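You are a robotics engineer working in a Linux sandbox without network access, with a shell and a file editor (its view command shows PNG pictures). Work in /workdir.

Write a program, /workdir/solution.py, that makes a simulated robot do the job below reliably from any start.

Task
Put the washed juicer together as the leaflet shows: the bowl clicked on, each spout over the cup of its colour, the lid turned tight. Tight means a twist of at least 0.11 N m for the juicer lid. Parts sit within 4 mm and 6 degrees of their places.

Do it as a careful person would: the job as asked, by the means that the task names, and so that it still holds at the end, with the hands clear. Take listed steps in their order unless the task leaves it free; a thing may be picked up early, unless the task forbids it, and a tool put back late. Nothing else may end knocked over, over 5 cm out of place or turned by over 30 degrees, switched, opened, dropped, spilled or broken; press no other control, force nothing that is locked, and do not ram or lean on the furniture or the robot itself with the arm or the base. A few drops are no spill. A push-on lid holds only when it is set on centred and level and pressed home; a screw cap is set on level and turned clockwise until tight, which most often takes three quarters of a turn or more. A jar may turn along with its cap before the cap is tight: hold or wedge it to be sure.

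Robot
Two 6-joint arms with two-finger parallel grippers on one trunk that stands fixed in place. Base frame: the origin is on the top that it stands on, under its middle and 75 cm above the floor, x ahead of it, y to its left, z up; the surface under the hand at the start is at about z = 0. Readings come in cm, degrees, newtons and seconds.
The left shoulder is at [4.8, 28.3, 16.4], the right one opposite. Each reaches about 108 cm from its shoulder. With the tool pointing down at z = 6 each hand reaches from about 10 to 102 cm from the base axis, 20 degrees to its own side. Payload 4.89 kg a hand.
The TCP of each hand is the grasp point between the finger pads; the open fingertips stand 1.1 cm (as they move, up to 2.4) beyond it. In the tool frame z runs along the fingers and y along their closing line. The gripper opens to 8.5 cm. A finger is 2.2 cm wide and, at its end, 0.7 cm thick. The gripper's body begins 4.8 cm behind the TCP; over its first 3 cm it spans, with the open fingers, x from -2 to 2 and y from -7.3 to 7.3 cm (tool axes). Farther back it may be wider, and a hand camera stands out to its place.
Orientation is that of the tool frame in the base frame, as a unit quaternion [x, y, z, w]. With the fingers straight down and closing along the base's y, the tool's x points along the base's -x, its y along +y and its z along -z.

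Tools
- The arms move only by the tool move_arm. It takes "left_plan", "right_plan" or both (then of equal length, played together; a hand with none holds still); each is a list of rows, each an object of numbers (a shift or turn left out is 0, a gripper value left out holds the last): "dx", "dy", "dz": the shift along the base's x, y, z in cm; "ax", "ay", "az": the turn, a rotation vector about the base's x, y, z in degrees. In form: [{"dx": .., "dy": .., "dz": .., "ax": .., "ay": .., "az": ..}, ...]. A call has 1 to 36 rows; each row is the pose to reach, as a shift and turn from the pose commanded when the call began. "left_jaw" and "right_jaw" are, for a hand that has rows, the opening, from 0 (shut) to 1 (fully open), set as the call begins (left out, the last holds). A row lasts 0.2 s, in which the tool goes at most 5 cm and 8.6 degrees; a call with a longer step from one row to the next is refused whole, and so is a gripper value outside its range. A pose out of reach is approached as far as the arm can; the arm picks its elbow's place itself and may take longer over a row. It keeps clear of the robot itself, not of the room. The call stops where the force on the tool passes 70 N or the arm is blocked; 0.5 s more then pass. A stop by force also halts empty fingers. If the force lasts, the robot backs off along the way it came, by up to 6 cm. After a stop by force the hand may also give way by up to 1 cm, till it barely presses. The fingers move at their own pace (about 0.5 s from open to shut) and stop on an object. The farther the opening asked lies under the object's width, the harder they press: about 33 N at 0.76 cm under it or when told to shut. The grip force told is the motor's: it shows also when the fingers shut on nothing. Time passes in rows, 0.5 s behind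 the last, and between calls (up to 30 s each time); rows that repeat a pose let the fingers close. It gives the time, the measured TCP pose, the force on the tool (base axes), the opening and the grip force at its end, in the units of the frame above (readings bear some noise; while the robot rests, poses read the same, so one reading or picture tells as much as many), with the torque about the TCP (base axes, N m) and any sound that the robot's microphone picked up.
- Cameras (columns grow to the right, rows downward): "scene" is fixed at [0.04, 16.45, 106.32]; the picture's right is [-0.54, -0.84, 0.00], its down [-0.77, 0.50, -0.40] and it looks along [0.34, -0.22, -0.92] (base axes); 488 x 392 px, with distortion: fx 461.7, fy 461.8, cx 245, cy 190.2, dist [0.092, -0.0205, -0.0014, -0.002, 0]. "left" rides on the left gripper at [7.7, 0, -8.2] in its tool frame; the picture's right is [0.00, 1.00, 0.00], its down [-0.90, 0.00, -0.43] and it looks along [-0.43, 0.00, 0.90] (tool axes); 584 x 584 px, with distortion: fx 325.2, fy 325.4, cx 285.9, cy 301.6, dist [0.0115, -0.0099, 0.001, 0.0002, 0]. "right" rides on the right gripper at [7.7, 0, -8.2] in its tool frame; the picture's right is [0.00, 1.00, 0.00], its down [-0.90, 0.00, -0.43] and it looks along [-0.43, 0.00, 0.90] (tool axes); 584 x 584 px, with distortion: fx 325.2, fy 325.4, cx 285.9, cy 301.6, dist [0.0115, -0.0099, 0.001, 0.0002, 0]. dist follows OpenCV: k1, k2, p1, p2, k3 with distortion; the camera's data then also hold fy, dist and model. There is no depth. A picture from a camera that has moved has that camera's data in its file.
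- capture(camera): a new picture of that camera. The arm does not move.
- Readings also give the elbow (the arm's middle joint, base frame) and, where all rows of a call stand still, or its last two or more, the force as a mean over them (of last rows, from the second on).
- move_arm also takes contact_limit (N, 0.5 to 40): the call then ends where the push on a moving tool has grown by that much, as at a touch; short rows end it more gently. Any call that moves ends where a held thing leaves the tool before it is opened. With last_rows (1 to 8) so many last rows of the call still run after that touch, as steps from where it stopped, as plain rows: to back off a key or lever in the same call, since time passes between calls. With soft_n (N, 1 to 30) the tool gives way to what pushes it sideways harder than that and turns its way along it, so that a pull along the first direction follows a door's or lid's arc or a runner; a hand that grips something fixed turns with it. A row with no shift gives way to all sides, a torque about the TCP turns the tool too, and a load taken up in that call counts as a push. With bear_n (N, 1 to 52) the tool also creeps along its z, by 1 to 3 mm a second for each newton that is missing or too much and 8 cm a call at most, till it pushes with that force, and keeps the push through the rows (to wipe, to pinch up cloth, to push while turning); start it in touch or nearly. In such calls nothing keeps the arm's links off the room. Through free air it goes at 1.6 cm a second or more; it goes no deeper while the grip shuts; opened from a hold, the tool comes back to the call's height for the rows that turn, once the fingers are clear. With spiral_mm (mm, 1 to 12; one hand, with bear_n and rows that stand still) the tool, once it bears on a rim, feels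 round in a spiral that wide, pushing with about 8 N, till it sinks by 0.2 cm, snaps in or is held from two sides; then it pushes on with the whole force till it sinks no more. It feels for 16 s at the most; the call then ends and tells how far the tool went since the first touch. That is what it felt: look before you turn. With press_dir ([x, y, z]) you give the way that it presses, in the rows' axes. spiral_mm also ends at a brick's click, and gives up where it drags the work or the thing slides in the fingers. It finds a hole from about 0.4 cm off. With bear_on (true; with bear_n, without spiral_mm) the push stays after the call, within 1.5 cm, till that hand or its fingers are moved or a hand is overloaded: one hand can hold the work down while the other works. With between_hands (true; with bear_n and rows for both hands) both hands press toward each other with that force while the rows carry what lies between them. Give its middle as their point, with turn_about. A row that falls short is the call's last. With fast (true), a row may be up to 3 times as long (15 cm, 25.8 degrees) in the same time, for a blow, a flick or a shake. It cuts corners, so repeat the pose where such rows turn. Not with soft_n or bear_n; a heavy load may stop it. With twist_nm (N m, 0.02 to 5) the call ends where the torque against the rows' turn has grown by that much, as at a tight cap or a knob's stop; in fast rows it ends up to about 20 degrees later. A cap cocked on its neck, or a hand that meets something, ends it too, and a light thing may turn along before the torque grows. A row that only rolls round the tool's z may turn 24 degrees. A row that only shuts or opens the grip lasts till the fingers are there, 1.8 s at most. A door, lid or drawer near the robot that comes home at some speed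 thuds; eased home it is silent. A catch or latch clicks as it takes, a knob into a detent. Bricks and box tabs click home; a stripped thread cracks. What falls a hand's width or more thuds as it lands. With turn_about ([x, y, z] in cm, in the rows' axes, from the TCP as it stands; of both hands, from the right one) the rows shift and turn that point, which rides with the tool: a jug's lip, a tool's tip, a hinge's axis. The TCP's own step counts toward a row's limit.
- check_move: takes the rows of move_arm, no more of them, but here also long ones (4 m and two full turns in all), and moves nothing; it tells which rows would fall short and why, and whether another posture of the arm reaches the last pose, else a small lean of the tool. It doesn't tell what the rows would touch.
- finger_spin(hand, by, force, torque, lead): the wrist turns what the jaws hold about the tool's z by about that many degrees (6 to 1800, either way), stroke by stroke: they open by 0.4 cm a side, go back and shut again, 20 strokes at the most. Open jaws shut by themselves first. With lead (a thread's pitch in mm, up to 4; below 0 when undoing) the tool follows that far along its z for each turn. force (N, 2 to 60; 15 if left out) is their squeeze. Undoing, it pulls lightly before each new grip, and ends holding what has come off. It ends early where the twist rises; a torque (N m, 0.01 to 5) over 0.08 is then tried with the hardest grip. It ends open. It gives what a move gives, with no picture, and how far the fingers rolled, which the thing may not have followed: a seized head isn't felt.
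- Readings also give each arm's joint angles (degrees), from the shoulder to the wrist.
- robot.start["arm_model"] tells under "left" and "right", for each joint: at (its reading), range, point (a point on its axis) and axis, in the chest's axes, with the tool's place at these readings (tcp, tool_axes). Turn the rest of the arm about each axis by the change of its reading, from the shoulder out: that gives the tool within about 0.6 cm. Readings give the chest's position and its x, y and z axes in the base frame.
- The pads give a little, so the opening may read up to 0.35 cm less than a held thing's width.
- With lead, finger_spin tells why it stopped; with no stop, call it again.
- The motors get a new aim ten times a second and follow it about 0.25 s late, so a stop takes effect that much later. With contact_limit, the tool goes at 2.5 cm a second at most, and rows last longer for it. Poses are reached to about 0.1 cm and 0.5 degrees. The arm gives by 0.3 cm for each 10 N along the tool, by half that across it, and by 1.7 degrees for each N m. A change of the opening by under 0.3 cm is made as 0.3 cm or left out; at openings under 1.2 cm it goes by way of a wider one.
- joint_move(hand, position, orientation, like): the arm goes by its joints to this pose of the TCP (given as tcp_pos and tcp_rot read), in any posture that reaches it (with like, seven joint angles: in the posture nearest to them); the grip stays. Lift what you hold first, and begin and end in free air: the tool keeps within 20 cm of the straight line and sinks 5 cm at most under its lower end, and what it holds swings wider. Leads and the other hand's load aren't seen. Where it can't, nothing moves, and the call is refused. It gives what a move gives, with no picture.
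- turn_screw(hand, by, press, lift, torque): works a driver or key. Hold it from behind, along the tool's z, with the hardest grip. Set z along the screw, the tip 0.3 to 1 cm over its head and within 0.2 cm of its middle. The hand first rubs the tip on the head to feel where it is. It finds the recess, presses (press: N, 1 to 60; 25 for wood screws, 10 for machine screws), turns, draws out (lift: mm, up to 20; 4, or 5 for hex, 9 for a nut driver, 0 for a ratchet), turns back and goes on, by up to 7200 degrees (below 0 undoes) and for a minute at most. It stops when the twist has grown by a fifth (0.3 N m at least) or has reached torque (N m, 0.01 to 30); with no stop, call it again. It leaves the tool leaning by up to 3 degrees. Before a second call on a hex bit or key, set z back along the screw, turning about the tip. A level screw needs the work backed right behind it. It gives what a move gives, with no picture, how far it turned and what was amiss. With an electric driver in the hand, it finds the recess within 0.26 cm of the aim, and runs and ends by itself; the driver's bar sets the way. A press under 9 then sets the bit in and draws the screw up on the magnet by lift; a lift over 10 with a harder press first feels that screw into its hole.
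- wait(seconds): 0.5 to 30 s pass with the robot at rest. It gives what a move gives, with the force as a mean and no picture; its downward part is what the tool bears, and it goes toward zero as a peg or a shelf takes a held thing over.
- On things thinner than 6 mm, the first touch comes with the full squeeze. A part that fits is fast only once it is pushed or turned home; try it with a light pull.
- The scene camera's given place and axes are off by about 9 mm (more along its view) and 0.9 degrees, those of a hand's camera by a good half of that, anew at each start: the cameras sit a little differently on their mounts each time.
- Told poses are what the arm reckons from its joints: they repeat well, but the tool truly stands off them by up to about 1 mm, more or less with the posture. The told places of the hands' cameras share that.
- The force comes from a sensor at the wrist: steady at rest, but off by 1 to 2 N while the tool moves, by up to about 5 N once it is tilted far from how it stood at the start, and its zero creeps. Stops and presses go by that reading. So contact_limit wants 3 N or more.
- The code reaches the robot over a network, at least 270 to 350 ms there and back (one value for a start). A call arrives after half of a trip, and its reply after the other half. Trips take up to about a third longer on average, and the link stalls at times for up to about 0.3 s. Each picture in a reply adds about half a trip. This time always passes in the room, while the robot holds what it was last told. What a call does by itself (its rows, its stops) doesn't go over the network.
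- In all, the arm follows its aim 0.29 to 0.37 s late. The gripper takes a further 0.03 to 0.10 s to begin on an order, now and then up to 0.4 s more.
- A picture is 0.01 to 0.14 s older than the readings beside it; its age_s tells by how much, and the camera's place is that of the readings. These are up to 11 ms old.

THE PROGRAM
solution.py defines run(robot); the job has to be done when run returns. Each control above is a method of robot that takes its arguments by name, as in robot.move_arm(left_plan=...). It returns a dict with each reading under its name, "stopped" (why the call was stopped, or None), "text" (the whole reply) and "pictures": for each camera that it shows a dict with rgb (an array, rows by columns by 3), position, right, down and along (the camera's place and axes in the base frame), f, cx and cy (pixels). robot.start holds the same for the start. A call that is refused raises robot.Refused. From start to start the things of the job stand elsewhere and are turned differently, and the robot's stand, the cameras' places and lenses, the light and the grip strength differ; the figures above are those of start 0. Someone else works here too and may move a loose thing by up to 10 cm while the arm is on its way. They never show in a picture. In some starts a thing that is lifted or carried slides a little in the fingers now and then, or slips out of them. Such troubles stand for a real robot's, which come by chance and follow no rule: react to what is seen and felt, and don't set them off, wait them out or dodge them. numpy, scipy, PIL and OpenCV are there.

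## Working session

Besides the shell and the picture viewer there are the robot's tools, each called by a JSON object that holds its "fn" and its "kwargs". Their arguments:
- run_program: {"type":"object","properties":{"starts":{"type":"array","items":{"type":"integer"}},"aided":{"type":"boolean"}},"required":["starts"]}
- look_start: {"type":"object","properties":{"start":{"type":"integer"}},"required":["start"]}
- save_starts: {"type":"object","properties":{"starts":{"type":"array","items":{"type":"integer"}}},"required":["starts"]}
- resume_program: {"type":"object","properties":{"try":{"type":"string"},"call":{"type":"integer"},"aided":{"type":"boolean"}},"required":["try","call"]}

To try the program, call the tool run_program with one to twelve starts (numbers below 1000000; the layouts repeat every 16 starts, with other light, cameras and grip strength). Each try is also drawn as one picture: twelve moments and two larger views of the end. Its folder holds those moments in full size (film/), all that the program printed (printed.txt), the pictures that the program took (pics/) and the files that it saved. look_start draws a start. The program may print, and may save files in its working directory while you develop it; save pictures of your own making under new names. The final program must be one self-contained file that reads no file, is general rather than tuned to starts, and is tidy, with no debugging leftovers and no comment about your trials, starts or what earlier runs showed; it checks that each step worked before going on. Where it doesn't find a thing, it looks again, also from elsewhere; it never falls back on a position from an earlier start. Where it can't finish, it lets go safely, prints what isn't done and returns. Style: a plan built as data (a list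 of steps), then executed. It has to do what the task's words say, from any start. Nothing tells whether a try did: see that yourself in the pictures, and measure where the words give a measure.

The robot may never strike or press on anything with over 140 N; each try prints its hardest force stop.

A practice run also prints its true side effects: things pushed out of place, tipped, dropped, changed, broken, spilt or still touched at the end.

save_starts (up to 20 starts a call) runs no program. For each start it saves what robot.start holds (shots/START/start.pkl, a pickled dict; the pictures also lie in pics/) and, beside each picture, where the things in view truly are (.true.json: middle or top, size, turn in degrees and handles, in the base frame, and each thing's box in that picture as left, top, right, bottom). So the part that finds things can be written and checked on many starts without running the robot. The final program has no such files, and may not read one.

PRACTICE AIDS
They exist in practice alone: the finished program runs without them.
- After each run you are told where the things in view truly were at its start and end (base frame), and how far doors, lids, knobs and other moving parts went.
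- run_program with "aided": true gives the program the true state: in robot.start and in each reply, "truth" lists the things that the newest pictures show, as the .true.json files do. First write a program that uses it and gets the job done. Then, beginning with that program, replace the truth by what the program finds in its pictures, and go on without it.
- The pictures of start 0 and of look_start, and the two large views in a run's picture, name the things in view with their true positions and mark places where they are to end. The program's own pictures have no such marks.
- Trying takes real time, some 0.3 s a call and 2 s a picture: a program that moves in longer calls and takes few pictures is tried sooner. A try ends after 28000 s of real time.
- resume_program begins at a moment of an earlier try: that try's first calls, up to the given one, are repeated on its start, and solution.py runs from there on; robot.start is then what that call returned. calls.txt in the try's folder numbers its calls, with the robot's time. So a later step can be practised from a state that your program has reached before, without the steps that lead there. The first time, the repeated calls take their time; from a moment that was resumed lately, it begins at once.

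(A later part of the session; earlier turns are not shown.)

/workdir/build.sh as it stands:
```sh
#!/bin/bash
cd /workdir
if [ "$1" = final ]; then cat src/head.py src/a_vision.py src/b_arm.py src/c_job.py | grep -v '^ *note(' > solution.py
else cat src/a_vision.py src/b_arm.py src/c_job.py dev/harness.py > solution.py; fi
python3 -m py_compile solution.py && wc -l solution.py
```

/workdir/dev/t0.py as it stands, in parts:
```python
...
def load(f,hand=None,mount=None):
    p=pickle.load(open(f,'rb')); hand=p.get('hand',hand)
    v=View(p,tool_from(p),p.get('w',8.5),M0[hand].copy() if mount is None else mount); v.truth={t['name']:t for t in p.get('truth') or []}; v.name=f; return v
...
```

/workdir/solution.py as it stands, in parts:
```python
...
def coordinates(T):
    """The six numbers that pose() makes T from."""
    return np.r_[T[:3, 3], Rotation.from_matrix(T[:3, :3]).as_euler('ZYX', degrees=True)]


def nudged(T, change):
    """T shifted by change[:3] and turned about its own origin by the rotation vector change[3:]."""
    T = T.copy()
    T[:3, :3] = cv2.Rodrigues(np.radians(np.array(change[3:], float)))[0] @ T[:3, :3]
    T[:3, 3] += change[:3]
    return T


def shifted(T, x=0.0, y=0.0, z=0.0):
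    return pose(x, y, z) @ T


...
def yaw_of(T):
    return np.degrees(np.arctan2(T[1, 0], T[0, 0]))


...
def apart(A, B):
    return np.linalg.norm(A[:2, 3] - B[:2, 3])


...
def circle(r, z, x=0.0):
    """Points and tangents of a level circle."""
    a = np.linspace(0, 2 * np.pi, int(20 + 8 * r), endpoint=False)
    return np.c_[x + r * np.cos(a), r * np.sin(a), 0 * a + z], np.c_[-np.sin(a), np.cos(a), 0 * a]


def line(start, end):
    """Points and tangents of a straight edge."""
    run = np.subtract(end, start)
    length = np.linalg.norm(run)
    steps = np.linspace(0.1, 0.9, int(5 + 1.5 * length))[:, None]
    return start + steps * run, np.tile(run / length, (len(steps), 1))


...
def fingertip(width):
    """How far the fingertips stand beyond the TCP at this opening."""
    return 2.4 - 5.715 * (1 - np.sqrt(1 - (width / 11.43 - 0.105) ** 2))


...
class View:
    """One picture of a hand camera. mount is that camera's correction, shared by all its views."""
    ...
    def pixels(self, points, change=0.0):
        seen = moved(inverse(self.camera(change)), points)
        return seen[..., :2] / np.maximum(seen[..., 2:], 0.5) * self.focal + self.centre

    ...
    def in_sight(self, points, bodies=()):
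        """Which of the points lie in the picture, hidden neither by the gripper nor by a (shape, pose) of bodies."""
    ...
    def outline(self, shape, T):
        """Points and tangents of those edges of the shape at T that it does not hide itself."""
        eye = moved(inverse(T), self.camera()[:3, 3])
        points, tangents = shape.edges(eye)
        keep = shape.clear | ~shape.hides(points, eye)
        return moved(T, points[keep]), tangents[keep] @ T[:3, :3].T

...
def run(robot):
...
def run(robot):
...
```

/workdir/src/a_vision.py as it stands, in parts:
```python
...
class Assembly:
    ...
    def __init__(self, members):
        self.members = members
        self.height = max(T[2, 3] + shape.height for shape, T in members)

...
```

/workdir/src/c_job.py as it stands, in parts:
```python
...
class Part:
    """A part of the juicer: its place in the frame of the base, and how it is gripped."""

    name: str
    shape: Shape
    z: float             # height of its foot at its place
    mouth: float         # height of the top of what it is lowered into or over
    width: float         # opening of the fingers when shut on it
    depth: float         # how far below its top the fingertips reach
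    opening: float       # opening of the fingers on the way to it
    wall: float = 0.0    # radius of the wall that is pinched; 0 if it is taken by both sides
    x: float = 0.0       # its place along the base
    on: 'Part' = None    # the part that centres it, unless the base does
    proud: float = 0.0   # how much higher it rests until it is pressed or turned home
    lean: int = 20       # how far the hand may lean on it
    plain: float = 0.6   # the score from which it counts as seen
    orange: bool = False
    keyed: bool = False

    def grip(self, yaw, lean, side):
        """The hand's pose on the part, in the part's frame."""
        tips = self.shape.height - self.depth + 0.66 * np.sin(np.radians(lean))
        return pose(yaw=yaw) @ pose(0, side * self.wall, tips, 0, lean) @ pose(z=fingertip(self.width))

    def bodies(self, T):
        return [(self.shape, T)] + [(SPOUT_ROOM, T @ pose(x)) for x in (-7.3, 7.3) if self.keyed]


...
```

```bash
cd /workdir/dev && cat > mock.py <<'E'
"""Crude stand-in robot (edge drawings, no physics) for catching coding mistakes."""
import sys,pickle,json,glob,time,os,importlib.util
import numpy as np,cv2
from scipy.spatial.transform import Rotation
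spec=importlib.util.spec_from_file_location('sol','/workdir/solution.py'); S=importlib.util.module_from_spec(spec); spec.loader.exec_module(S)
from types import SimpleNamespace
pose,moved,inverse=S.pose,S.moved,S.inverse
NAMES=dict(zip(['pulp cup','juice cup','juice sieve','juicing bowl','strainer basket','auger','juicer lid','hopper','pusher'],S.PARTS))
class Mock:
    class Refused(Exception): pass
    def __init__(s,i,events=None):
        st=pickle.load(open(f'/workdir/shots/{i}/start.pkl','rb')); s.st=st; T={}; s.events=events; s.n=0
        for f in glob.glob(f'/workdir/shots/{i}/pics/*.true.json'):
            for t in json.load(open(f))['things']: T[t['name']]=t
        tp=lambda t:pose(*t['centre'][:2],t['foot_top_z'][0],t['yaw'])
        s.base=tp(T['juicer base']); s.P={p:tp(T[n]) for n,p in NAMES.items() if n in T}
        s.H={h:pose(*st[h+'_tcp_pos']) for h in('left','right')}; s.w={h:8.5 for h in s.H}; s.held={}; s.t=0; s.turn=0; s.tq=0; s.snapped=False
        s.start={**st,**s.read()}
    def read(s,stopped=None):
        r={'stopped':stopped,'text':'','clock':s.t}
        for h,H in s.H.items():
            r.update({h+'_tcp_pos':H[:3,3].round(2).tolist(),h+'_tcp_rot':Rotation.from_matrix(H[:3,:3]*(-1,1,-1)).as_quat().tolist(),h+'_gripper_width':s.w[h],h+'_force':[0,0,0],h+'_torque':[0,0,s.tq],h+'_grip_force':0})
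        return r
    def rest(s,p,T):
        if S.apart(T,s.base@pose(p.x))<.5: return p.z+(0 if p.keyed and s.snapped or p.name=='lid' and s.turn>100 else p.proud)
        return .4
    def check_move(s,**k):
        h='left' if 'left_plan' in k else 'right'; s.t+=.35
        for r in k[h+'_plan']:
            H=S.nudged(s.H[h],[r[a] for a in('dx','dy','dz','ax','ay','az')])
            if np.linalg.norm(moved(H,np.array([0,0,24.2]))[:2]-(6,42 if h=='left' else -42))<21: return {'text':'short'}
        return {'every row is in reach':'','text':'ok'}
    def move_arm(s,**k):
        h='left' if 'left_plan' in k else 'right'; rows=k[h+'_plan']; assert 1<=len(rows)<=36; H0=s.H[h]; stopped=None; extra={}; s.n+=1
        if h+'_jaw' in k:
            w=k[h+'_jaw']*8.5; assert 0<=w<=8.5
            if h in s.held and w>s.w[h]:
                p,_=s.held.pop(h); s.P[p]=pose(*s.P[p][:2,3],s.rest(p,s.P[p]),S.yaw_of(s.P[p])); s.tq=0
            if h not in s.held:
                s.w[h]=w
                for p,T in s.P.items():
                    tip=moved(inverse(T)@H0,np.array([0,0,-S.fingertip(p.width)]))
                    if w<p.width and abs(np.hypot(*tip[:2])-p.wall)<.8 and 0<p.shape.height-tip[2]<p.depth+.5: s.held[h]=p,inverse(H0)@T; s.w[h]=p.width
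        prev=H0
        for r in rows:
            H=S.nudged(H0,[r[a] for a in('dx','dy','dz','ax','ay','az')]); s.t+=.2
            ang=np.degrees(Rotation.from_matrix(H[:3,:3]@prev[:3,:3].T).magnitude())
            assert np.linalg.norm(H[:3,3]-prev[:3,3])<=5 and ang<=8.6
            if h in s.held:
                p,G=s.held[h]; T=H@G; z=s.rest(p,T)
                if p.name=='lid' and 'bear_n' in k:
                    s.turn+=ang; s.tq=0 if s.turn<300 else .2 if s.turn<319 else .5
                    if s.tq>k.get('twist_nm',9): stopped='twist'
                elif T[2,3]<z-.05: H=S.shifted(H,z=z-T[2,3]); stopped='force'
                s.P[p]=H@G
            s.H[h]=prev=H
            if stopped: break
        if k.get('bear_n',0)>20 and not s.snapped: s.snapped=True; extra={'heard':'snap'}; s.P[S.JUICING_BOWL][2,3]=8
        s.t+=.85
        if s.events: stopped=s.events(s,h) or stopped
        return {**s.read(stopped),**extra}
    def capture(s,camera):
        H=s.H[camera]; Tt=H@np.diag([-1.,1,-1,1]); R=Tt[:3,:3]; s.t+=.5
        pic=dict(rgb=np.full((584,584,3),150,np.uint8),position=moved(Tt,np.array([7.7,0,-8.2])),right=R@[0,1,0],down=R@[-.9025,0,-.4307],along=R@[-.4307,0,.9025],f=325.,cx=292.,cy=292.)
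        v=S.View(pic,H,s.w[camera],np.zeros(6)); im=pic['rgb']
        B=[(S.BASE,s.base,0),(S.MOTOR,s.base,0)]+[(p.shape,T,p.orange) for p,T in s.P.items()]+[(S.SPOUTS,s.P[S.JUICING_BOWL],0)]
        occ=[(a,T) for a,T,_ in B if a not in(S.MOTOR,S.SPOUTS)]
        def seg(P,Tg,col,th,oth):
            k=v.in_sight(P,oth)
            for a,b in zip(v.pixels(P[k]-.3*Tg[k]),v.pixels(P[k]+.3*Tg[k])): cv2.line(im,tuple(np.int32(a*16)),tuple(np.int32(b*16)),col,th,cv2.LINE_AA,4)
        P,Tg=S.circle(2.98,1,S.RING_X); seg(moved(s.base,P),Tg@s.base[:3,:3].T,(200,130,60),3,occ[1:])
        T=s.P[S.JUICING_BOWL]; P,Tg=S.line((6,0,2.7),(8,0,2.3)); seg(moved(T,P),Tg@T[:3,:3].T,(200,130,60),4,[])
        for a,T,o in B:
            P,Tg=v.outline(a,T)
            if o: seg(P,Tg,(190,140,80),5,[b for b in occ if b[1] is not T])
        for a,T,o in B:
            P,Tg=v.outline(a,T)
            if len(P): seg(P,Tg,(90,40,10) if o else (30,30,30),1,[b for b in occ if b[1] is not T])
        return {'pictures':{camera:pic},'text':''}
def go(i,events=None):
    os.makedirs('/tmp/mock',exist_ok=True); os.chdir('/tmp/mock')
    m=Mock(i,events); t=time.time(); S.run(m); print('robot s',round(m.t),'cpu',round(time.time()-t))
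    for p,T in m.P.items(): print('  ',p.name,S.coordinates(inverse(m.base)@T).round(2))
    return m
if __name__=='__main__': go(int(sys.argv[1]))
E
timeout 550 python3 mock.py 5; grep '#' /tmp/mock/trace.txt | cut -c1-330
```

```text
Traceback (most recent call last):
  File "/workdir/dev/mock.py", line 5, in <module>
    spec=importlib.util.spec_from_file_location('sol','/workdir/solution.py'); S=importlib.util.module_from_spec(spec); spec.loader.exec_module(S)
                                                                                                                        ~~~~~~~~~~~~~~~~~~~~~~~^^^
  File "/workdir/solution.py", line 541, in <module>
    @dataclass(eq=False)
     ~~~~~~~~~^^^^^^^^^^
AttributeError: 'NoneType' object has no attribute '__dict__'. Did you mean: '__dir__'?
grep: /tmp/mock/trace.txt: No such file or directory
```

```bash
cd /workdir && sed -i "s/    on: 'Part' = None    #/    on: object = None    #/" src/c_job.py && ./build.sh && cd dev && timeout 550 python3 mock.py 5; grep '#' /tmp/mock/trace.txt | cut -c1-330
```

```text
1004 solution.py
Traceback (most recent call last):
  File "/workdir/solution.py", line 1000, in run
    _job(rec)
    ~~~~^^^^^
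  File "/workdir/solution.py", line 962, in run
    if attempt(robot, action, job, *arguments):
       ~~~~~~~^^^^^^^^^^^^^^^^^^^^^^^^^^^^^^^^
  File "/workdir/solution.py", line 951, in attempt
    action(*arguments)
    ~~~~~~^^^^^^^^^^^^
  File "/workdir/solution.py", line 862, in put
    self.set_down(arm, part, held, turn)
    ~~~~~~~~~~~~~^^^^^^^^^^^^^^^^^^^^^^^
  File "/workdir/solution.py", line 808, in set_down
    note('assembly', likeness(view, Assembly(self.juicer(arm)), np.eye(4), [(part.shape, arm.pose @ held)]))
                     ~~~~~~~~^^^^^^^^^^^^^^^^^^^^^^^^^^^^^^^^^^^^^^^^^^^^^^^^^^^^^^^^^^^^^^^^^^^^^^^^^^^^^^
  File "/workdir/solution.py", line 383, in likeness
    points, tangents = view.outline(shape, T)
                       ~~~~~~~~~~~~^^^^^^^^^^
  File "/workdir/solution.py", line 276, in outline
    points, tangents = shape.edges(eye)
                       ~~~~~~~~~~~^^^^^
  File "/workdir/solution.py", line 146, in edges
    points, tangents = shape.edges(moved(inverse(T), eye))
    ^^^^^^^^^^^^^^^^
ValueError: not enough values to unpack (expected 2, got 0)

robot s 85 cpu 15
   pulp cup [-9.810e+00 -4.000e-02  5.710e+00  6.401e+01  0.000e+00  0.000e+00]
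   juice cup [ 7.73 13.02  0.   -2.    0.    0.  ]
   sieve [-5.8  36.25  0.4  93.    0.    0.  ]
   bowl [ -9.1  -28.92   0.4   93.     0.     0.  ]
   strainer basket [ 5.39 36.63  0.4  93.    0.    0.  ]
   auger [  1.5  -20.95   0.4   93.     0.     0.  ]
   lid [-11.63  23.12   0.4   93.     0.     0.  ]
   hopper [   4.85  -35.19    0.4  -176.      0.      0.  ]
   pusher [ 10.56 -21.98   0.4   93.     0.     0.  ]
   # base left [ 27.67   8.92   0.   176.62   0.     0.  ] [ 0.03 -0.04 -0.01  0.03  0.01  0.38]
   # hits [('juice cup', 0.88, [19.2, -3.4, 0.1]), ('sieve', 0.68, [37.2, 8.7, -0.1]), ('bowl', 0.84, [38.3, 37.2, 0.4]), ('bowl', 0.46, [27.6, 9.2, 1.0]), ('auger', 0.85, [27.3, 30.1, 0.4]), ('lid', 0.78, [37.9, -14.6, 0.4]), ('hopper', 0.79, [24.7, 44.4, -0.1]), ('hopper', 0.88, [24.7, 44.5, 0.5]), ('pusher', 0.82, [18.3, 31.6
   # base right [ 27.68   8.89   0.   177.01   0.     0.  ] [-0.02  0.    0.02  0.15 -0.1  -0.02]
   # hits [('hopper', 0.88, [24.7, 44.5, 0.5]), ('juice cup', 0.88, [19.2, -3.4, 0.1]), ('auger', 0.85, [27.3, 30.1, 0.4]), ('bowl', 0.84, [38.3, 37.2, 0.4]), ('pusher', 0.82, [18.3, 31.6, 0.5]), ('lid', 0.78, [37.9, -14.6, 0.4]), ('pulp cup', 0.78, [41.3, -26.8, 0.4]), ('juice cup', 0.81, [19.6, -4.1, 0.4]), ('sieve', 0.91, [31
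   # grip pulp cup right 7.25 0 0 [np.int64(0), np.int64(180)] 2
   # confirm pulp cup 0.95 [ 41.36 -26.85   0.39   0.     0.     0.  ] [ 0.04 -0.07]
   # confirm pulp cup 0.94 [ 41.37 -26.85   0.39   0.     0.     0.  ] [0.01 0.01]
   # shut 5.77
   # reconsider 0.93 0.94 [ 0.01  0.   -0.03  0.    0.12  0.  ]
   # reconsider 0.92 0.92 [ 0.01  0.   -0.03  0.    0.12  0.  ]
## Traceback (most recent call last):
```

```bash
cd /workdir && sed -i "s/        self.members = members/        self.members = [(shape, T) for shape, T in members if shape.curves]/" src/a_vision.py && ./build.sh && cd dev && timeout 570 python3 mock.py 5; grep '#' /tmp/mock/trace.txt | cut -c1-130 | tail -n +5
```

```text
1004 solution.py
The juicer is put together.
robot s 423 cpu 22
   pulp cup [-9.810e+00 -4.000e-02  7.000e-01  6.401e+01  0.000e+00  0.000e+00]
   juice cup [ 9.73 -0.04  0.7  -4.99  0.    0.  ]
   sieve [ 9.720e+00 -1.000e-02  5.800e+00  9.001e+01  0.000e+00  0.000e+00]
   bowl [0.02 0.01 8.   0.39 0.   0.  ]
   strainer basket [-2.0000e-02 -8.0000e-02  9.4000e+00  1.0501e+02  0.0000e+00  0.0000e+00]
   auger [-4.000e-02  0.000e+00  9.400e+00  8.962e+01  0.000e+00  0.000e+00]
   lid [ 3.0000e-02 -1.2000e-01  1.4700e+01  1.3001e+02  0.0000e+00  0.0000e+00]
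   hopper [ 1.0000e-02 -7.0000e-02  2.0900e+01  1.3562e+02  0.0000e+00  0.0000e+00]
   pusher [-3.0000e-02 -6.0000e-02  1.7450e+01  1.0462e+02  0.0000e+00  0.0000e+00]
   # grip pulp cup right 7.25 0 0 [np.int64(0), np.int64(180)] 2
   # confirm pulp cup 0.95 [ 41.36 -26.85   0.39   0.     0.     0.  ] [ 0.04 -0.07]
   # confirm pulp cup 0.94 [ 41.37 -26.85   0.39   0.     0.     0.  ] [0.01 0.01]
   # shut 5.77
   # reconsider 0.93 0.94 [ 0.01  0.   -0.03  0.    0.12  0.  ]
   # reconsider 0.92 0.92 [ 0.01  0.   -0.03  0.    0.12  0.  ]
   # assembly (0.9501197988336737, np.float64(0.4536082474226804))
   # lowered pulp cup True -0.0 [0.01 0.  ]
   # bottom True
   # reconsider 0.95 0.95 [-0.05  0.03  0.    0.    0.46  0.25]
   # check pulp cup 0.95 [-9.78  0.01  0.7   0.    0.    0.  ]
   # grip juice cup right 3.76 0 0 [np.int64(0), np.int64(180)] 2
   # confirm juice cup 0.95 [19.22 -3.75  0.08  0.    0.    0.  ] [ 0.04 -0.39]
   # confirm juice cup 0.96 [19.22 -3.75  0.08  0.    0.    0.  ] [-0.01  0.  ]
   # shut 5.77
   # reconsider 0.95 0.95 [ 0.05  0.   -0.11  0.    0.16  0.  ]
   # reconsider 0.91 0.92 [ 0.05  0.   -0.11  0.    0.2   0.  ]
   # assembly (0.9281740385910561, np.float64(0.7142857142857143))
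   # lowered juice cup True 0.08 [-0.01  0.  ]
   # bottom True
   # reconsider 0.94 0.94 [-0.07 -0.01 -0.04 -0.    0.67 -0.05]
   # check juice cup 0.94 [9.76 0.03 0.7  0.   0.   0.  ]
   # grip sieve right 7.04 0 0 [np.int64(0), np.int64(180)] 2
   # confirm sieve 0.96 [ 31.54 -27.65   0.44   0.     0.     0.  ] [-0.09  0.05]
   # confirm sieve 0.96 [ 31.54 -27.65   0.44   0.     0.     0.  ] [-0.01  0.  ]
   # shut 5.89
   # reconsider 0.94 0.94 [ 0.03  0.   -0.07  0.    0.19  0.  ]
   # reconsider 0.92 0.92 [ 0.03  0.   -0.06  0.    0.22  0.  ]
   # assembly (0.9094470902985218, np.float64(0.6891891891891891))
   # lowered sieve True 0.04 [-0.  0.]
   # bottom True
   # reconsider 0.96 0.96 [ 0.01 -0.    0.    0.   -0.39 -0.08]
   # check sieve 0.96 [9.74 0.03 5.8  0.   0.   0.  ]
   # grip bowl left 6.6 0 -1 [np.int64(135), np.int64(135)] 2
   # confirm bowl 0.97 [ 38.27  37.29   0.42 -90.77   0.     0.  ] [-0.    0.05]
   # confirm bowl 0.96 [ 38.27  37.29   0.42 -90.77   0.     0.  ] [ 0.   -0.01]
   # shut 0.47
   # reconsider 0.94 0.95 [-0.02 -0.   -0.03 -0.    0.11 -0.13]
   # reconsider 0.94 0.95 [-0.02 -0.01 -0.02 -0.    0.11 -0.13]
   # assembly (0.940670462215648, np.float64(0.44884488448844884))
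   # lowered bowl True 0.02 [ 0. -0.]
   # bottom True
   # reconsider 0.97 0.97 [-0.01 -0.01 -0.01 -0.    0.14 -0.13]
   # check bowl 0.97 [-0.01 -0.05  8.1   0.4   0.    0.  ]
   # reconsider 0.97 0.97 [-0.01 -0.01 -0.01 -0.    0.13 -0.14]
   # check bowl 0.97 [-0.01 -0.05  8.    0.38  0.    0.  ]
   # grip strainer basket right 5.99 0 1 [np.int64(345), np.int64(180)] 2
   # confirm strainer basket 0.95 [ 20.36 -27.43   0.42   0.     0.     0.  ] [-0.01 -0.02]
   # confirm strainer basket 0.96 [ 20.36 -27.42   0.42   0.     0.     0.  ] [0.   0.01]
   # shut 0.45
   # reconsider 0.96 0.96 [-0.01 -0.01 -0.05  0.    0.15 -0.07]
   # reconsider 0.93 0.93 [-0.02 -0.01 -0.04  0.    0.22 -0.04]
   # assembly (0.9094840906843354, np.float64(0.7424812030075187))
   # lowered strainer basket True 0.01 [-0. -0.]
   # bottom True
   # reconsider 0.97 0.96 [ 0.03  0.02 -0.01 -0.   -0.31  0.18]
   # check strainer basket 0.97 [-0.01 -0.04  9.4   0.    0.    0.  ]
   # grip auger left 3.5 0 0 [np.int64(0), np.int64(180)] 2
   # confirm auger 0.95 [27.22 29.92  0.42  0.    0.    0.  ] [-0.04 -0.2 ]
   # confirm auger 0.94 [27.23 29.91  0.42  0.    0.    0.  ] [ 0.   -0.01]
   # shut 1.8
   # reconsider 0.97 0.97 [ 0.01  0.    0.02  0.   -0.28  0.  ]
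   # reconsider 0.94 0.94 [-0.    0.    0.02  0.   -0.15  0.  ]
   # assembly (0.9238915076622596, np.float64(0.8369098712446352))
   # lowered auger True 0.02 [0. 0.]
   # bottom True
   # reconsider 0.94 0.94 [ 0.   -0.07  0.15  0.    0.25 -0.79]
   # check auger 0.94 [-0.01 -0.06  9.4  -0.    0.    0.  ]
   # grip lid right 3.95 0 0 [np.int64(0), np.int64(180)] 2
   # confirm lid 0.97 [ 38.08 -14.85   0.34   0.     0.     0.  ] [0.2  0.11]
   # confirm lid 0.95 [ 38.09 -14.85   0.34   0.     0.     0.  ] [0.01 0.  ]
   # shut 4.5
   # reconsider 0.94 0.95 [-0.01  0.    0.05  0.    0.03  0.  ]
   # reconsider 0.94 0.95 [-0.01  0.    0.04  0.    0.02  0.  ]
   # assembly (0.9148960658482143, np.float64(0.2460456942003515))
   # lowered lid True -0.07 [0. 0.]
   # bottom True
   # reconsider 0.96 0.96 [ 0.    0.02  0.   -0.   -0.01  0.15]
   # check lid 0.96 [ 0.   -0.05 15.05  0.    0.    0.  ]
   # twist 0.2
   # twist 0.2
   # twist 0.2
   # twist 0.2
   # twist 0.5
   # reconsider 0.96 0.96 [-0.    0.02  0.01 -0.    0.03  0.14]
   # check lid 0.96 [ 0.02 -0.07 14.7   0.    0.    0.  ]
   # grip hopper left 7.59 0 -1 [np.int64(45), np.int64(180)] 3
   # confirm hopper 0.97 [24.66 44.27  0.46  0.    0.    0.  ] [-0.08 -0.27]
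   # confirm hopper 0.96 [24.67 44.26  0.46  0.    0.    0.  ] [ 0.01 -0.01]
   # shut 0.3
   # reconsider 0.97 0.97 [-0.    0.02 -0.06 -0.    0.12  0.1 ]
   # reconsider 0.94 0.95 [ 0.01  0.02 -0.06  0.07  0.1   0.14]
   # assembly (0.9223070842463795, np.float64(0.7627906976744186))
   # lowered hopper True 0.06 [ 0. -0.]
   # bottom True
   # reconsider 0.99 0.99 [ 0.   -0.01 -0.01  0.   -0.14 -0.32]
   # check hopper 0.99 [ 0.03 -0.11 20.9  -0.    0.    0.  ]
   # grip pusher left 8.2 20 0 [np.int64(345), np.int64(180)] 12
   # confirm pusher 0.96 [18.24 31.44  0.46  0.    0.    0.  ] [-0.05 -0.2 ]
   # confirm pusher 0.94 [18.24 31.43  0.46  0.    0.    0.  ] [ 0. -0.]
   # shut 2.5
   # reconsider 0.96 0.95 [ 0.04 -0.01  0.04  0.   -0.41 -0.11]
   # reconsider 0.91 0.93 [ 0.05 -0.01  0.04  0.   -0.41 -0.11]
   # assembly (0.9039984718363553, np.float64(0.7056603773584905))
   # lowered pusher True 0.05 [-0.  0.]
   # bottom True
   # reconsider 0.95 0.96 [-0.04 -0.01 -0.01 -0.    0.39 -0.12]
   # check pusher 0.95 [-1.000e-02 -1.000e-01  1.745e+01 -0.000e+00  0.000e+00  0.000e+00]
## The juicer is put together.
```

{"fn": "run_program", "kwargs": {"starts": [3,5,6,8,12,15], "aided": true}}

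```text
start 3: the program ran to its end; ended at 374 s after 540 calls; force stops 0; side effects: none; picture: runs/010_start3/film.png
truly, at the start (base frame, cm): juicer base middle [39.5, -0.6, 5.5], turned -180.0 degrees; juice cup middle [29.6, -22.3, 3.4], turned 51.0 degrees; pulp cup middle [45.4, -39.4, 3.4], turned -92.0 degrees; juice sieve middle [36.3, -37.7, 1.4], turned -92.0 degrees; hopper middle [22.2, 35.2, 2.1], turned -82.0 degrees; strainer basket middle [25.4, -35.8, 4.1], turned 84.0 degrees; auger middle [31.7, 20.3, 4.1], turned -91.0 degrees; pusher middle [22.8, 22.0, 4.4], turned -91.0 degrees; juicing bowl middle [42.8, 27.6, 4.2], turned -91.0 degrees; juicer lid middle [43.2, -25.1, 4.2], turned -92.0 degrees; square bowl middle [52.8, 53.1, 17.1], turned -81.0 degrees; wire rack middle [58.3, 60.0, 8.6], turned -93.0 degrees; square bowl middle [53.1, 66.2, 17.2], turned -99.0 degrees; square bowl middle [61.2, 31.5, 2.2], turned -100.0 degrees; square bowl middle [62.5, 65.3, 17.1], turned -85.0 degrees; juicer leaflet middle [61.8, -31.6, 13.3], turned -90.0 degrees
truly, at the end (base frame, cm): juicer base middle [39.5, -0.6, 5.5], turned -180.0 degrees; juice cup middle [29.7, -0.7, 3.7], turned 50.0 degrees; pulp cup middle [49.2, -0.7, 3.7], turned -91.0 degrees; juice sieve middle [29.7, -0.7, 6.8], turned -92.0 degrees; hopper middle [22.2, 35.2, 2.1], turned -82.0 degrees; strainer basket middle [25.4, -35.8, 4.1], turned 84.0 degrees; auger middle [31.7, 20.3, 4.1], turned -91.0 degrees; pusher middle [22.8, 22.0, 4.4], turned -91.0 degrees; juicing bowl middle [39.4, -0.6, 11.8], turned 179.0 degrees; juicer lid middle [43.2, -25.1, 4.2], turned -92.0 degrees; square bowl middle [52.8, 53.1, 17.1], turned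 -81.0 degrees; square bowl middle [53.1, 66.2, 17.2], turned -99.0 degrees; blue tray middle [34.7, -30.6, 0.6], turned -92.0 degrees; wire rack middle [58.3, 60.0, 8.6], turned -93.0 degrees; teal tray middle [34.3, 27.8, 0.6], turned -91.0 degrees; square bowl middle [62.5, 65.3, 17.1], turned -85.0 degrees
Trouble: the strainer basket is out of reach.
Trouble: the strainer basket is out of reach.
Trouble: the strainer basket is out of reach.
Trouble: the strainer basket is out of reach.
Trouble: the strainer basket is out of reach.
Not done: set the strainer basket in the bowl; set the auger on the shaft; set the lid on the bowl; turn the lid tight; set the hopper on the lid; set the pusher in the chute.

start 5: the program ran to its end; ended at 408 s after 573 calls; force stops 0; side effects: none; picture: runs/010_start5/film.png
truly, at the start (base frame, cm): juicer base middle [27.7, 8.9, 5.5], turned 177.0 degrees; juice cup middle [19.3, -3.7, 3.0], turned 175.0 degrees; pulp cup middle [41.4, -26.8, 3.4], turned -116.0 degrees; juice sieve middle [31.6, -27.6, 1.4], turned -90.0 degrees; hopper middle [24.7, 44.3, 2.1], turned 1.0 degrees; strainer basket middle [20.4, -27.4, 4.1], turned -90.0 degrees; auger middle [27.3, 29.9, 4.1], turned -90.0 degrees; pusher middle [18.3, 31.4, 4.4], turned -90.0 degrees; juicing bowl middle [38.3, 37.3, 4.2], turned -90.0 degrees; juicer lid middle [38.1, -14.8, 4.2], turned -90.0 degrees; square bowl middle [47.6, 61.9, 17.1], turned -79.0 degrees; teal tray middle [29.8, 37.4, 0.6], turned -90.0 degrees; juicer leaflet middle [56.6, -22.3, 13.3], turned -90.0 degrees; square bowl middle [57.4, 39.4, 2.2], turned -114.0 degrees; wire rack middle [52.8, 69.0, 8.6], turned -91.0 degrees; square bowl middle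 [47.4, 74.9, 17.2], turned -97.0 degrees
truly, at the end (base frame, cm): juicer base middle [27.7, 8.9, 5.5], turned 177.0 degrees; juice cup middle [18.0, 9.5, 3.7], turned 171.0 degrees; pulp cup middle [37.5, 8.3, 3.7], turned -111.0 degrees; juice sieve middle [18.0, 9.5, 6.8], turned -94.0 degrees; hopper middle [24.7, 44.3, 2.1], turned 1.0 degrees; strainer basket middle [20.4, -27.4, 4.1], turned -90.0 degrees; auger middle [27.3, 29.9, 4.1], turned -90.0 degrees; pusher middle [18.3, 31.4, 4.4], turned -90.0 degrees; juicing bowl middle [27.7, 8.9, 11.8], turned 178.0 degrees; juicer lid middle [38.1, -14.8, 4.2], turned -90.0 degrees; teal tray middle [29.8, 37.4, 0.6], turned -90.0 degrees; wire rack middle [52.8, 69.0, 8.6], turned -91.0 degrees; juicer leaflet middle [56.6, -22.3, 13.3], turned -90.0 degrees; square bowl middle [57.4, 39.4, 2.2], turned -114.0 degrees; blue tray middle [29.8, -20.6, 0.6], turned -90.0 degrees
Trouble: the sieve is not where it was.
Trouble: the strainer basket is out of reach.
Trouble: the strainer basket is out of reach.
Trouble: the strainer basket is out of reach.
Trouble: the strainer basket is out of reach.
Trouble: the strainer basket is out of reach.
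Not done: set the strainer basket in the bowl; set the auger on the shaft; set the lid on the bowl; turn the lid tight; set the hopper on the lid; set the pusher in the chute.

start 6: the program ran to its end; ended at 283 s after 442 calls; force stops 0; side effects: none; picture: runs/010_start6/film.png
truly, at the start (base frame, cm): juicer base middle [38.2, 12.3, 5.5], turned 162.0 degrees; juice cup middle [26.9, -3.5, 3.0], turned 74.0 degrees; pulp cup middle [40.8, -29.1, 3.4], turned -90.0 degrees; juice sieve middle [32.6, -28.4, 1.4], turned 77.0 degrees; hopper middle [22.5, 46.2, 2.1], turned 76.0 degrees; strainer basket middle [20.4, -27.4, 4.1], turned -90.0 degrees; auger middle [27.3, 29.9, 4.1], turned -90.0 degrees; pusher middle [18.3, 31.4, 4.4], turned -90.0 degrees; juicing bowl middle [39.2, 44.5, 4.2], turned -10.0 degrees; juicer lid middle [38.1, -14.8, 4.2], turned -90.0 degrees; square bowl middle [49.7, 62.7, 17.1], turned -78.0 degrees; teal tray middle [29.8, 37.4, 0.6], turned -90.0 degrees; square bowl middle [58.6, 44.2, 2.2], turned -107.0 degrees; wire rack middle [54.8, 69.9, 8.6], turned -90.0 degrees; square bowl middle [49.2, 75.7, 17.2], turned -96.0 degrees; juicer leaflet middle [56.8, -21.6, 13.3], turned -90.0 degrees
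truly, at the end (base frame, cm): juicer base middle [38.2, 12.3, 5.5], turned 162.0 degrees; juice cup middle [28.8, 15.3, 3.7], turned 71.0 degrees; pulp cup middle [47.4, 9.4, 3.7], turned -93.0 degrees; juice sieve middle [32.6, -28.4, 1.4], turned 77.0 degrees; hopper middle [22.5, 46.2, 2.1], turned 76.0 degrees; strainer basket middle [20.4, -27.4, 4.1], turned -90.0 degrees; auger middle [27.3, 29.9, 4.1], turned -90.0 degrees; pusher middle [18.3, 31.4, 4.4], turned -90.0 degrees; juicing bowl middle [39.2, 44.5, 4.2], turned -10.0 degrees; juicer lid middle [38.1, -14.8, 4.2], turned -90.0 degrees; square bowl middle [49.7, 62.7, 17.1], turned -78.0 degrees; teal tray middle [29.8, 37.4, 0.6], turned -90.0 degrees; wire rack middle [54.8, 69.9, 8.6], turned -90.0 degrees; blue tray middle [29.8, -20.6, 0.6], turned -90.0 degrees; juicer leaflet middle [56.8, -21.6, 13.3], turned -90.0 degrees; square bowl middle [58.6, 44.2, 2.2], turned -107.0 degrees
Trouble: the sieve is out of reach.
Trouble: the sieve is out of reach.
Trouble: the sieve is out of reach.
Trouble: the sieve is out of reach.
Trouble: the sieve is out of reach.
Not done: hang the sieve in the juice cup; set the bowl on the base, each spout over its cup; click the bowl on; set the strainer basket in the bowl; set the auger on the shaft; set the lid on the bowl; turn the lid tight; set the hopper on the lid; set the pusher in the chute.

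start 8: the program ran to its end; ended at 435 s after 567 calls; force stops 0; side effects: none; picture: runs/010_start8/film.png
truly, at the start (base frame, cm): juicer base middle [39.5, -6.2, 5.5], turned -93.0 degrees; juice cup middle [28.5, -30.3, 3.4], turned 126.0 degrees; pulp cup middle [45.8, -44.1, 3.4], turned -90.0 degrees; juice sieve middle [36.6, -42.6, 1.4], turned -90.0 degrees; hopper middle [30.0, 32.1, 2.1], turned -67.0 degrees; strainer basket middle [25.4, -42.4, 4.1], turned -90.0 degrees; auger middle [32.3, 14.9, 4.1], turned -90.0 degrees; pusher middle [23.3, 16.4, 4.4], turned -90.0 degrees; juicing bowl middle [45.4, 22.3, 4.2], turned 100.0 degrees; juicer lid middle [43.1, -29.8, 4.2], turned -90.0 degrees; square bowl middle [53.6, 47.2, 17.1], turned -75.0 degrees; juicer leaflet middle [61.8, -36.6, 13.3], turned -90.0 degrees; square bowl middle [62.7, 28.2, 2.2], turned -129.0 degrees; wire rack middle [58.3, 54.7, 8.6], turned -87.0 degrees; square bowl middle [62.0, 60.3, 17.1], turned -78.0 degrees; teal tray middle [34.8, 22.4, 0.6], turned -90.0 degrees
truly, at the end (base frame, cm): juicer base middle [39.5, -6.2, 5.5], turned -93.0 degrees; juice cup middle [38.9, -16.0, 3.7], turned -162.0 degrees; pulp cup middle [40.1, 3.6, 3.7], turned -18.0 degrees; juice sieve middle [38.9, -15.9, 6.8], turned -33.0 degrees; hopper middle [30.0, 32.1, 2.1], turned -67.0 degrees; strainer basket middle [39.5, -6.2, 13.1], turned -167.0 degrees; auger middle [32.3, 14.9, 4.1], turned -90.0 degrees; pusher middle [23.3, 16.4, 4.4], turned -90.0 degrees; juicing bowl middle [39.4, -6.2, 11.8], turned -95.0 degrees; juicer lid middle [43.1, -29.8, 4.2], turned -90.0 degrees; square bowl middle [53.6, 47.2, 17.1], turned -75.0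 degrees; blue tray middle [34.8, -35.6, 0.6], turned -90.0 degrees; wire rack middle [58.3, 54.7, 8.6], turned -87.0 degrees; juicer leaflet middle [61.8, -36.6, 13.3], turned -90.0 degrees; teal tray middle [34.8, 22.4, 0.6], turned -90.0 degrees
Trouble: the auger is out of reach.
Trouble: the auger is out of reach.
Trouble: the auger is out of reach.
Trouble: the auger is out of reach.
Trouble: the auger is out of reach.
Not done: set the auger on the shaft; set the lid on the bowl; turn the lid tight; set the hopper on the lid; set the pusher in the chute.

start 12: the program ran to its end; ended at 370 s after 548 calls; force stops 0; side effects: none; picture: runs/010_start12/film.png
truly, at the start (base frame, cm): juicer base middle [31.2, 7.7, 5.5], turned -5.0 degrees; juice cup middle [19.2, -20.1, 3.4], turned 137.0 degrees; pulp cup middle [40.5, -34.0, 3.4], turned -90.0 degrees; juice sieve middle [31.3, -32.4, 1.4], turned -90.0 degrees; hopper middle [25.2, 40.7, 2.1], turned -67.0 degrees; strainer basket middle [18.4, -30.9, 4.1], turned 87.0 degrees; auger middle [27.3, 24.9, 4.1], turned -90.0 degrees; juicing bowl middle [38.3, 32.3, 4.2], turned -90.0 degrees; juicer lid middle [36.3, -20.3, 4.2], turned -90.0 degrees; square bowl middle [48.9, 56.8, 17.1], turned -80.0 degrees; square bowl middle [48.8, 69.8, 17.2], turned -98.0 degrees; wire rack middle [54.2, 63.8, 8.6], turned -92.0 degrees; square bowl middle [58.3, 69.2, 17.1], turned -83.0 degrees; square bowl middle [58.8, 39.3, 2.2], turned -71.0 degrees; teal tray middle [29.8, 32.4, 0.6], turned -90.0 degrees; juicer leaflet middle [56.8, -26.6, 13.3], turned -90.0 degrees
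truly, at the end (base frame, cm): juicer base middle [31.2, 7.7, 5.5], turned -5.0 degrees; pulp cup middle [21.4, 8.7, 3.7], turned -94.0 degrees; juice sieve middle [41.0, 6.8, 6.8], turned -96.0 degrees; hopper middle [25.2, 40.7, 2.1], turned -67.0 degrees; strainer basket middle [18.4, -30.9, 4.1], turned 87.0 degrees; auger middle [27.3, 24.9, 4.1], turned -90.0 degrees; pusher middle [18.3, 26.4, 4.4], turned -90.0 degrees; juicing bowl middle [31.2, 7.7, 11.8], turned -4.0 degrees; juicer lid middle [36.3, -20.3, 4.2], turned -90.0 degrees; teal tray middle [29.8, 32.4, 0.6], turned -90.0 degrees; wire rack middle [54.2, 63.8, 8.6], turned -92.0 degrees; blue tray middle [29.5, -25.4, 0.6], turned -90.0 degrees; juicer leaflet middle [56.8, -26.6, 13.3], turned -90.0 degrees; square bowl middle [58.8, 39.3, 2.2], turned -71.0 degrees
Trouble: the pulp cup is not where it was.
Trouble: the strainer basket is out of reach.
Trouble: the strainer basket is out of reach.
Trouble: the strainer basket is out of reach.
Trouble: the strainer basket is out of reach.
Trouble: the strainer basket is out of reach.
Not done: set the strainer basket in the bowl; set the auger on the shaft; set the lid on the bowl; turn the lid tight; set the hopper on the lid; set the pusher in the chute.

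start 15: the program ran to its end; ended at 548 s after 626 calls; force stops 0; side effects: none; picture: runs/010_start15/film.png
truly, at the start (base frame, cm): juicer base middle [25.7, 0.8, 5.5], turned 179.0 degrees; juice cup middle [25.8, -16.4, 3.4], turned 40.0 degrees; pulp cup middle [40.8, -34.1, 3.4], turned -90.0 degrees; juice sieve middle [31.6, -32.6, 1.4], turned -90.0 degrees; hopper middle [23.6, 37.9, 2.1], turned -89.0 degrees; auger middle [27.1, 25.4, 4.1], turned -90.0 degrees; pusher middle [18.1, 27.0, 4.4], turned -90.0 degrees; juicing bowl middle [39.5, 38.2, 4.2], turned 15.0 degrees; juicer lid middle [38.1, -19.8, 4.2], turned -90.0 degrees; square bowl middle [47.7, 58.0, 17.1], turned -75.0 degrees; wire rack middle [52.5, 65.4, 8.6], turned -88.0 degrees; juicer leaflet middle [56.8, -26.2, 13.3], turned -91.0 degrees; square bowl middle [60.3, 39.0, 2.2], turned -86.0 degrees; square bowl middle [46.6, 71.0, 17.2], turned -93.0 degrees; square bowl middle [56.1, 71.1, 17.1], turned -79.0 degrees; teal tray middle [29.7, 32.9, 0.6], turned -90.0 degrees
truly, at the end (base frame, cm): juicer base middle [25.7, 0.8, 5.5], turned 179.0 degrees; juice cup middle [16.0, 0.9, 3.7], turned 39.0 degrees; pulp cup middle [35.4, 0.7, 3.7], turned -91.0 degrees; juice sieve middle [16.0, 1.0, 6.8], turned -91.0 degrees; hopper middle [23.6, 37.9, 2.1], turned -89.0 degrees; strainer basket middle [25.8, 0.8, 13.1], turned -109.0 degrees; auger middle [27.1, 25.4, 4.1], turned -90.0 degrees; pusher middle [18.1, 27.0, 4.4], turned -90.0 degrees; juicing bowl middle [25.7, 0.8, 11.8], turned 176.0 degrees; juicer lid middle [38.1, -19.8, 4.2], turned -90.0 degrees; square bowl middle [47.7, 58.0, 17.1], turned -75.0 degrees; square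 bowl middle [46.6, 71.0, 17.2], turned -93.0 degrees; teal tray middle [29.7, 32.9, 0.6], turned -90.0 degrees; wire rack middle [52.5, 65.4, 8.6], turned -88.0 degrees; blue tray middle [29.8, -25.6, 0.6], turned -90.0 degrees; square bowl middle [56.1, 71.1, 17.1], turned -79.0 degrees
Trouble: the pulp cup was not found.
Trouble: the auger is out of reach.
Trouble: the auger is out of reach.
Trouble: the auger is out of reach.
Trouble: the auger is out of reach.
Trouble: the auger is out of reach.
Not done: set the auger on the shaft; set the lid on the bowl; turn the lid tight; set the hopper on the lid; set the pusher in the chute.
```

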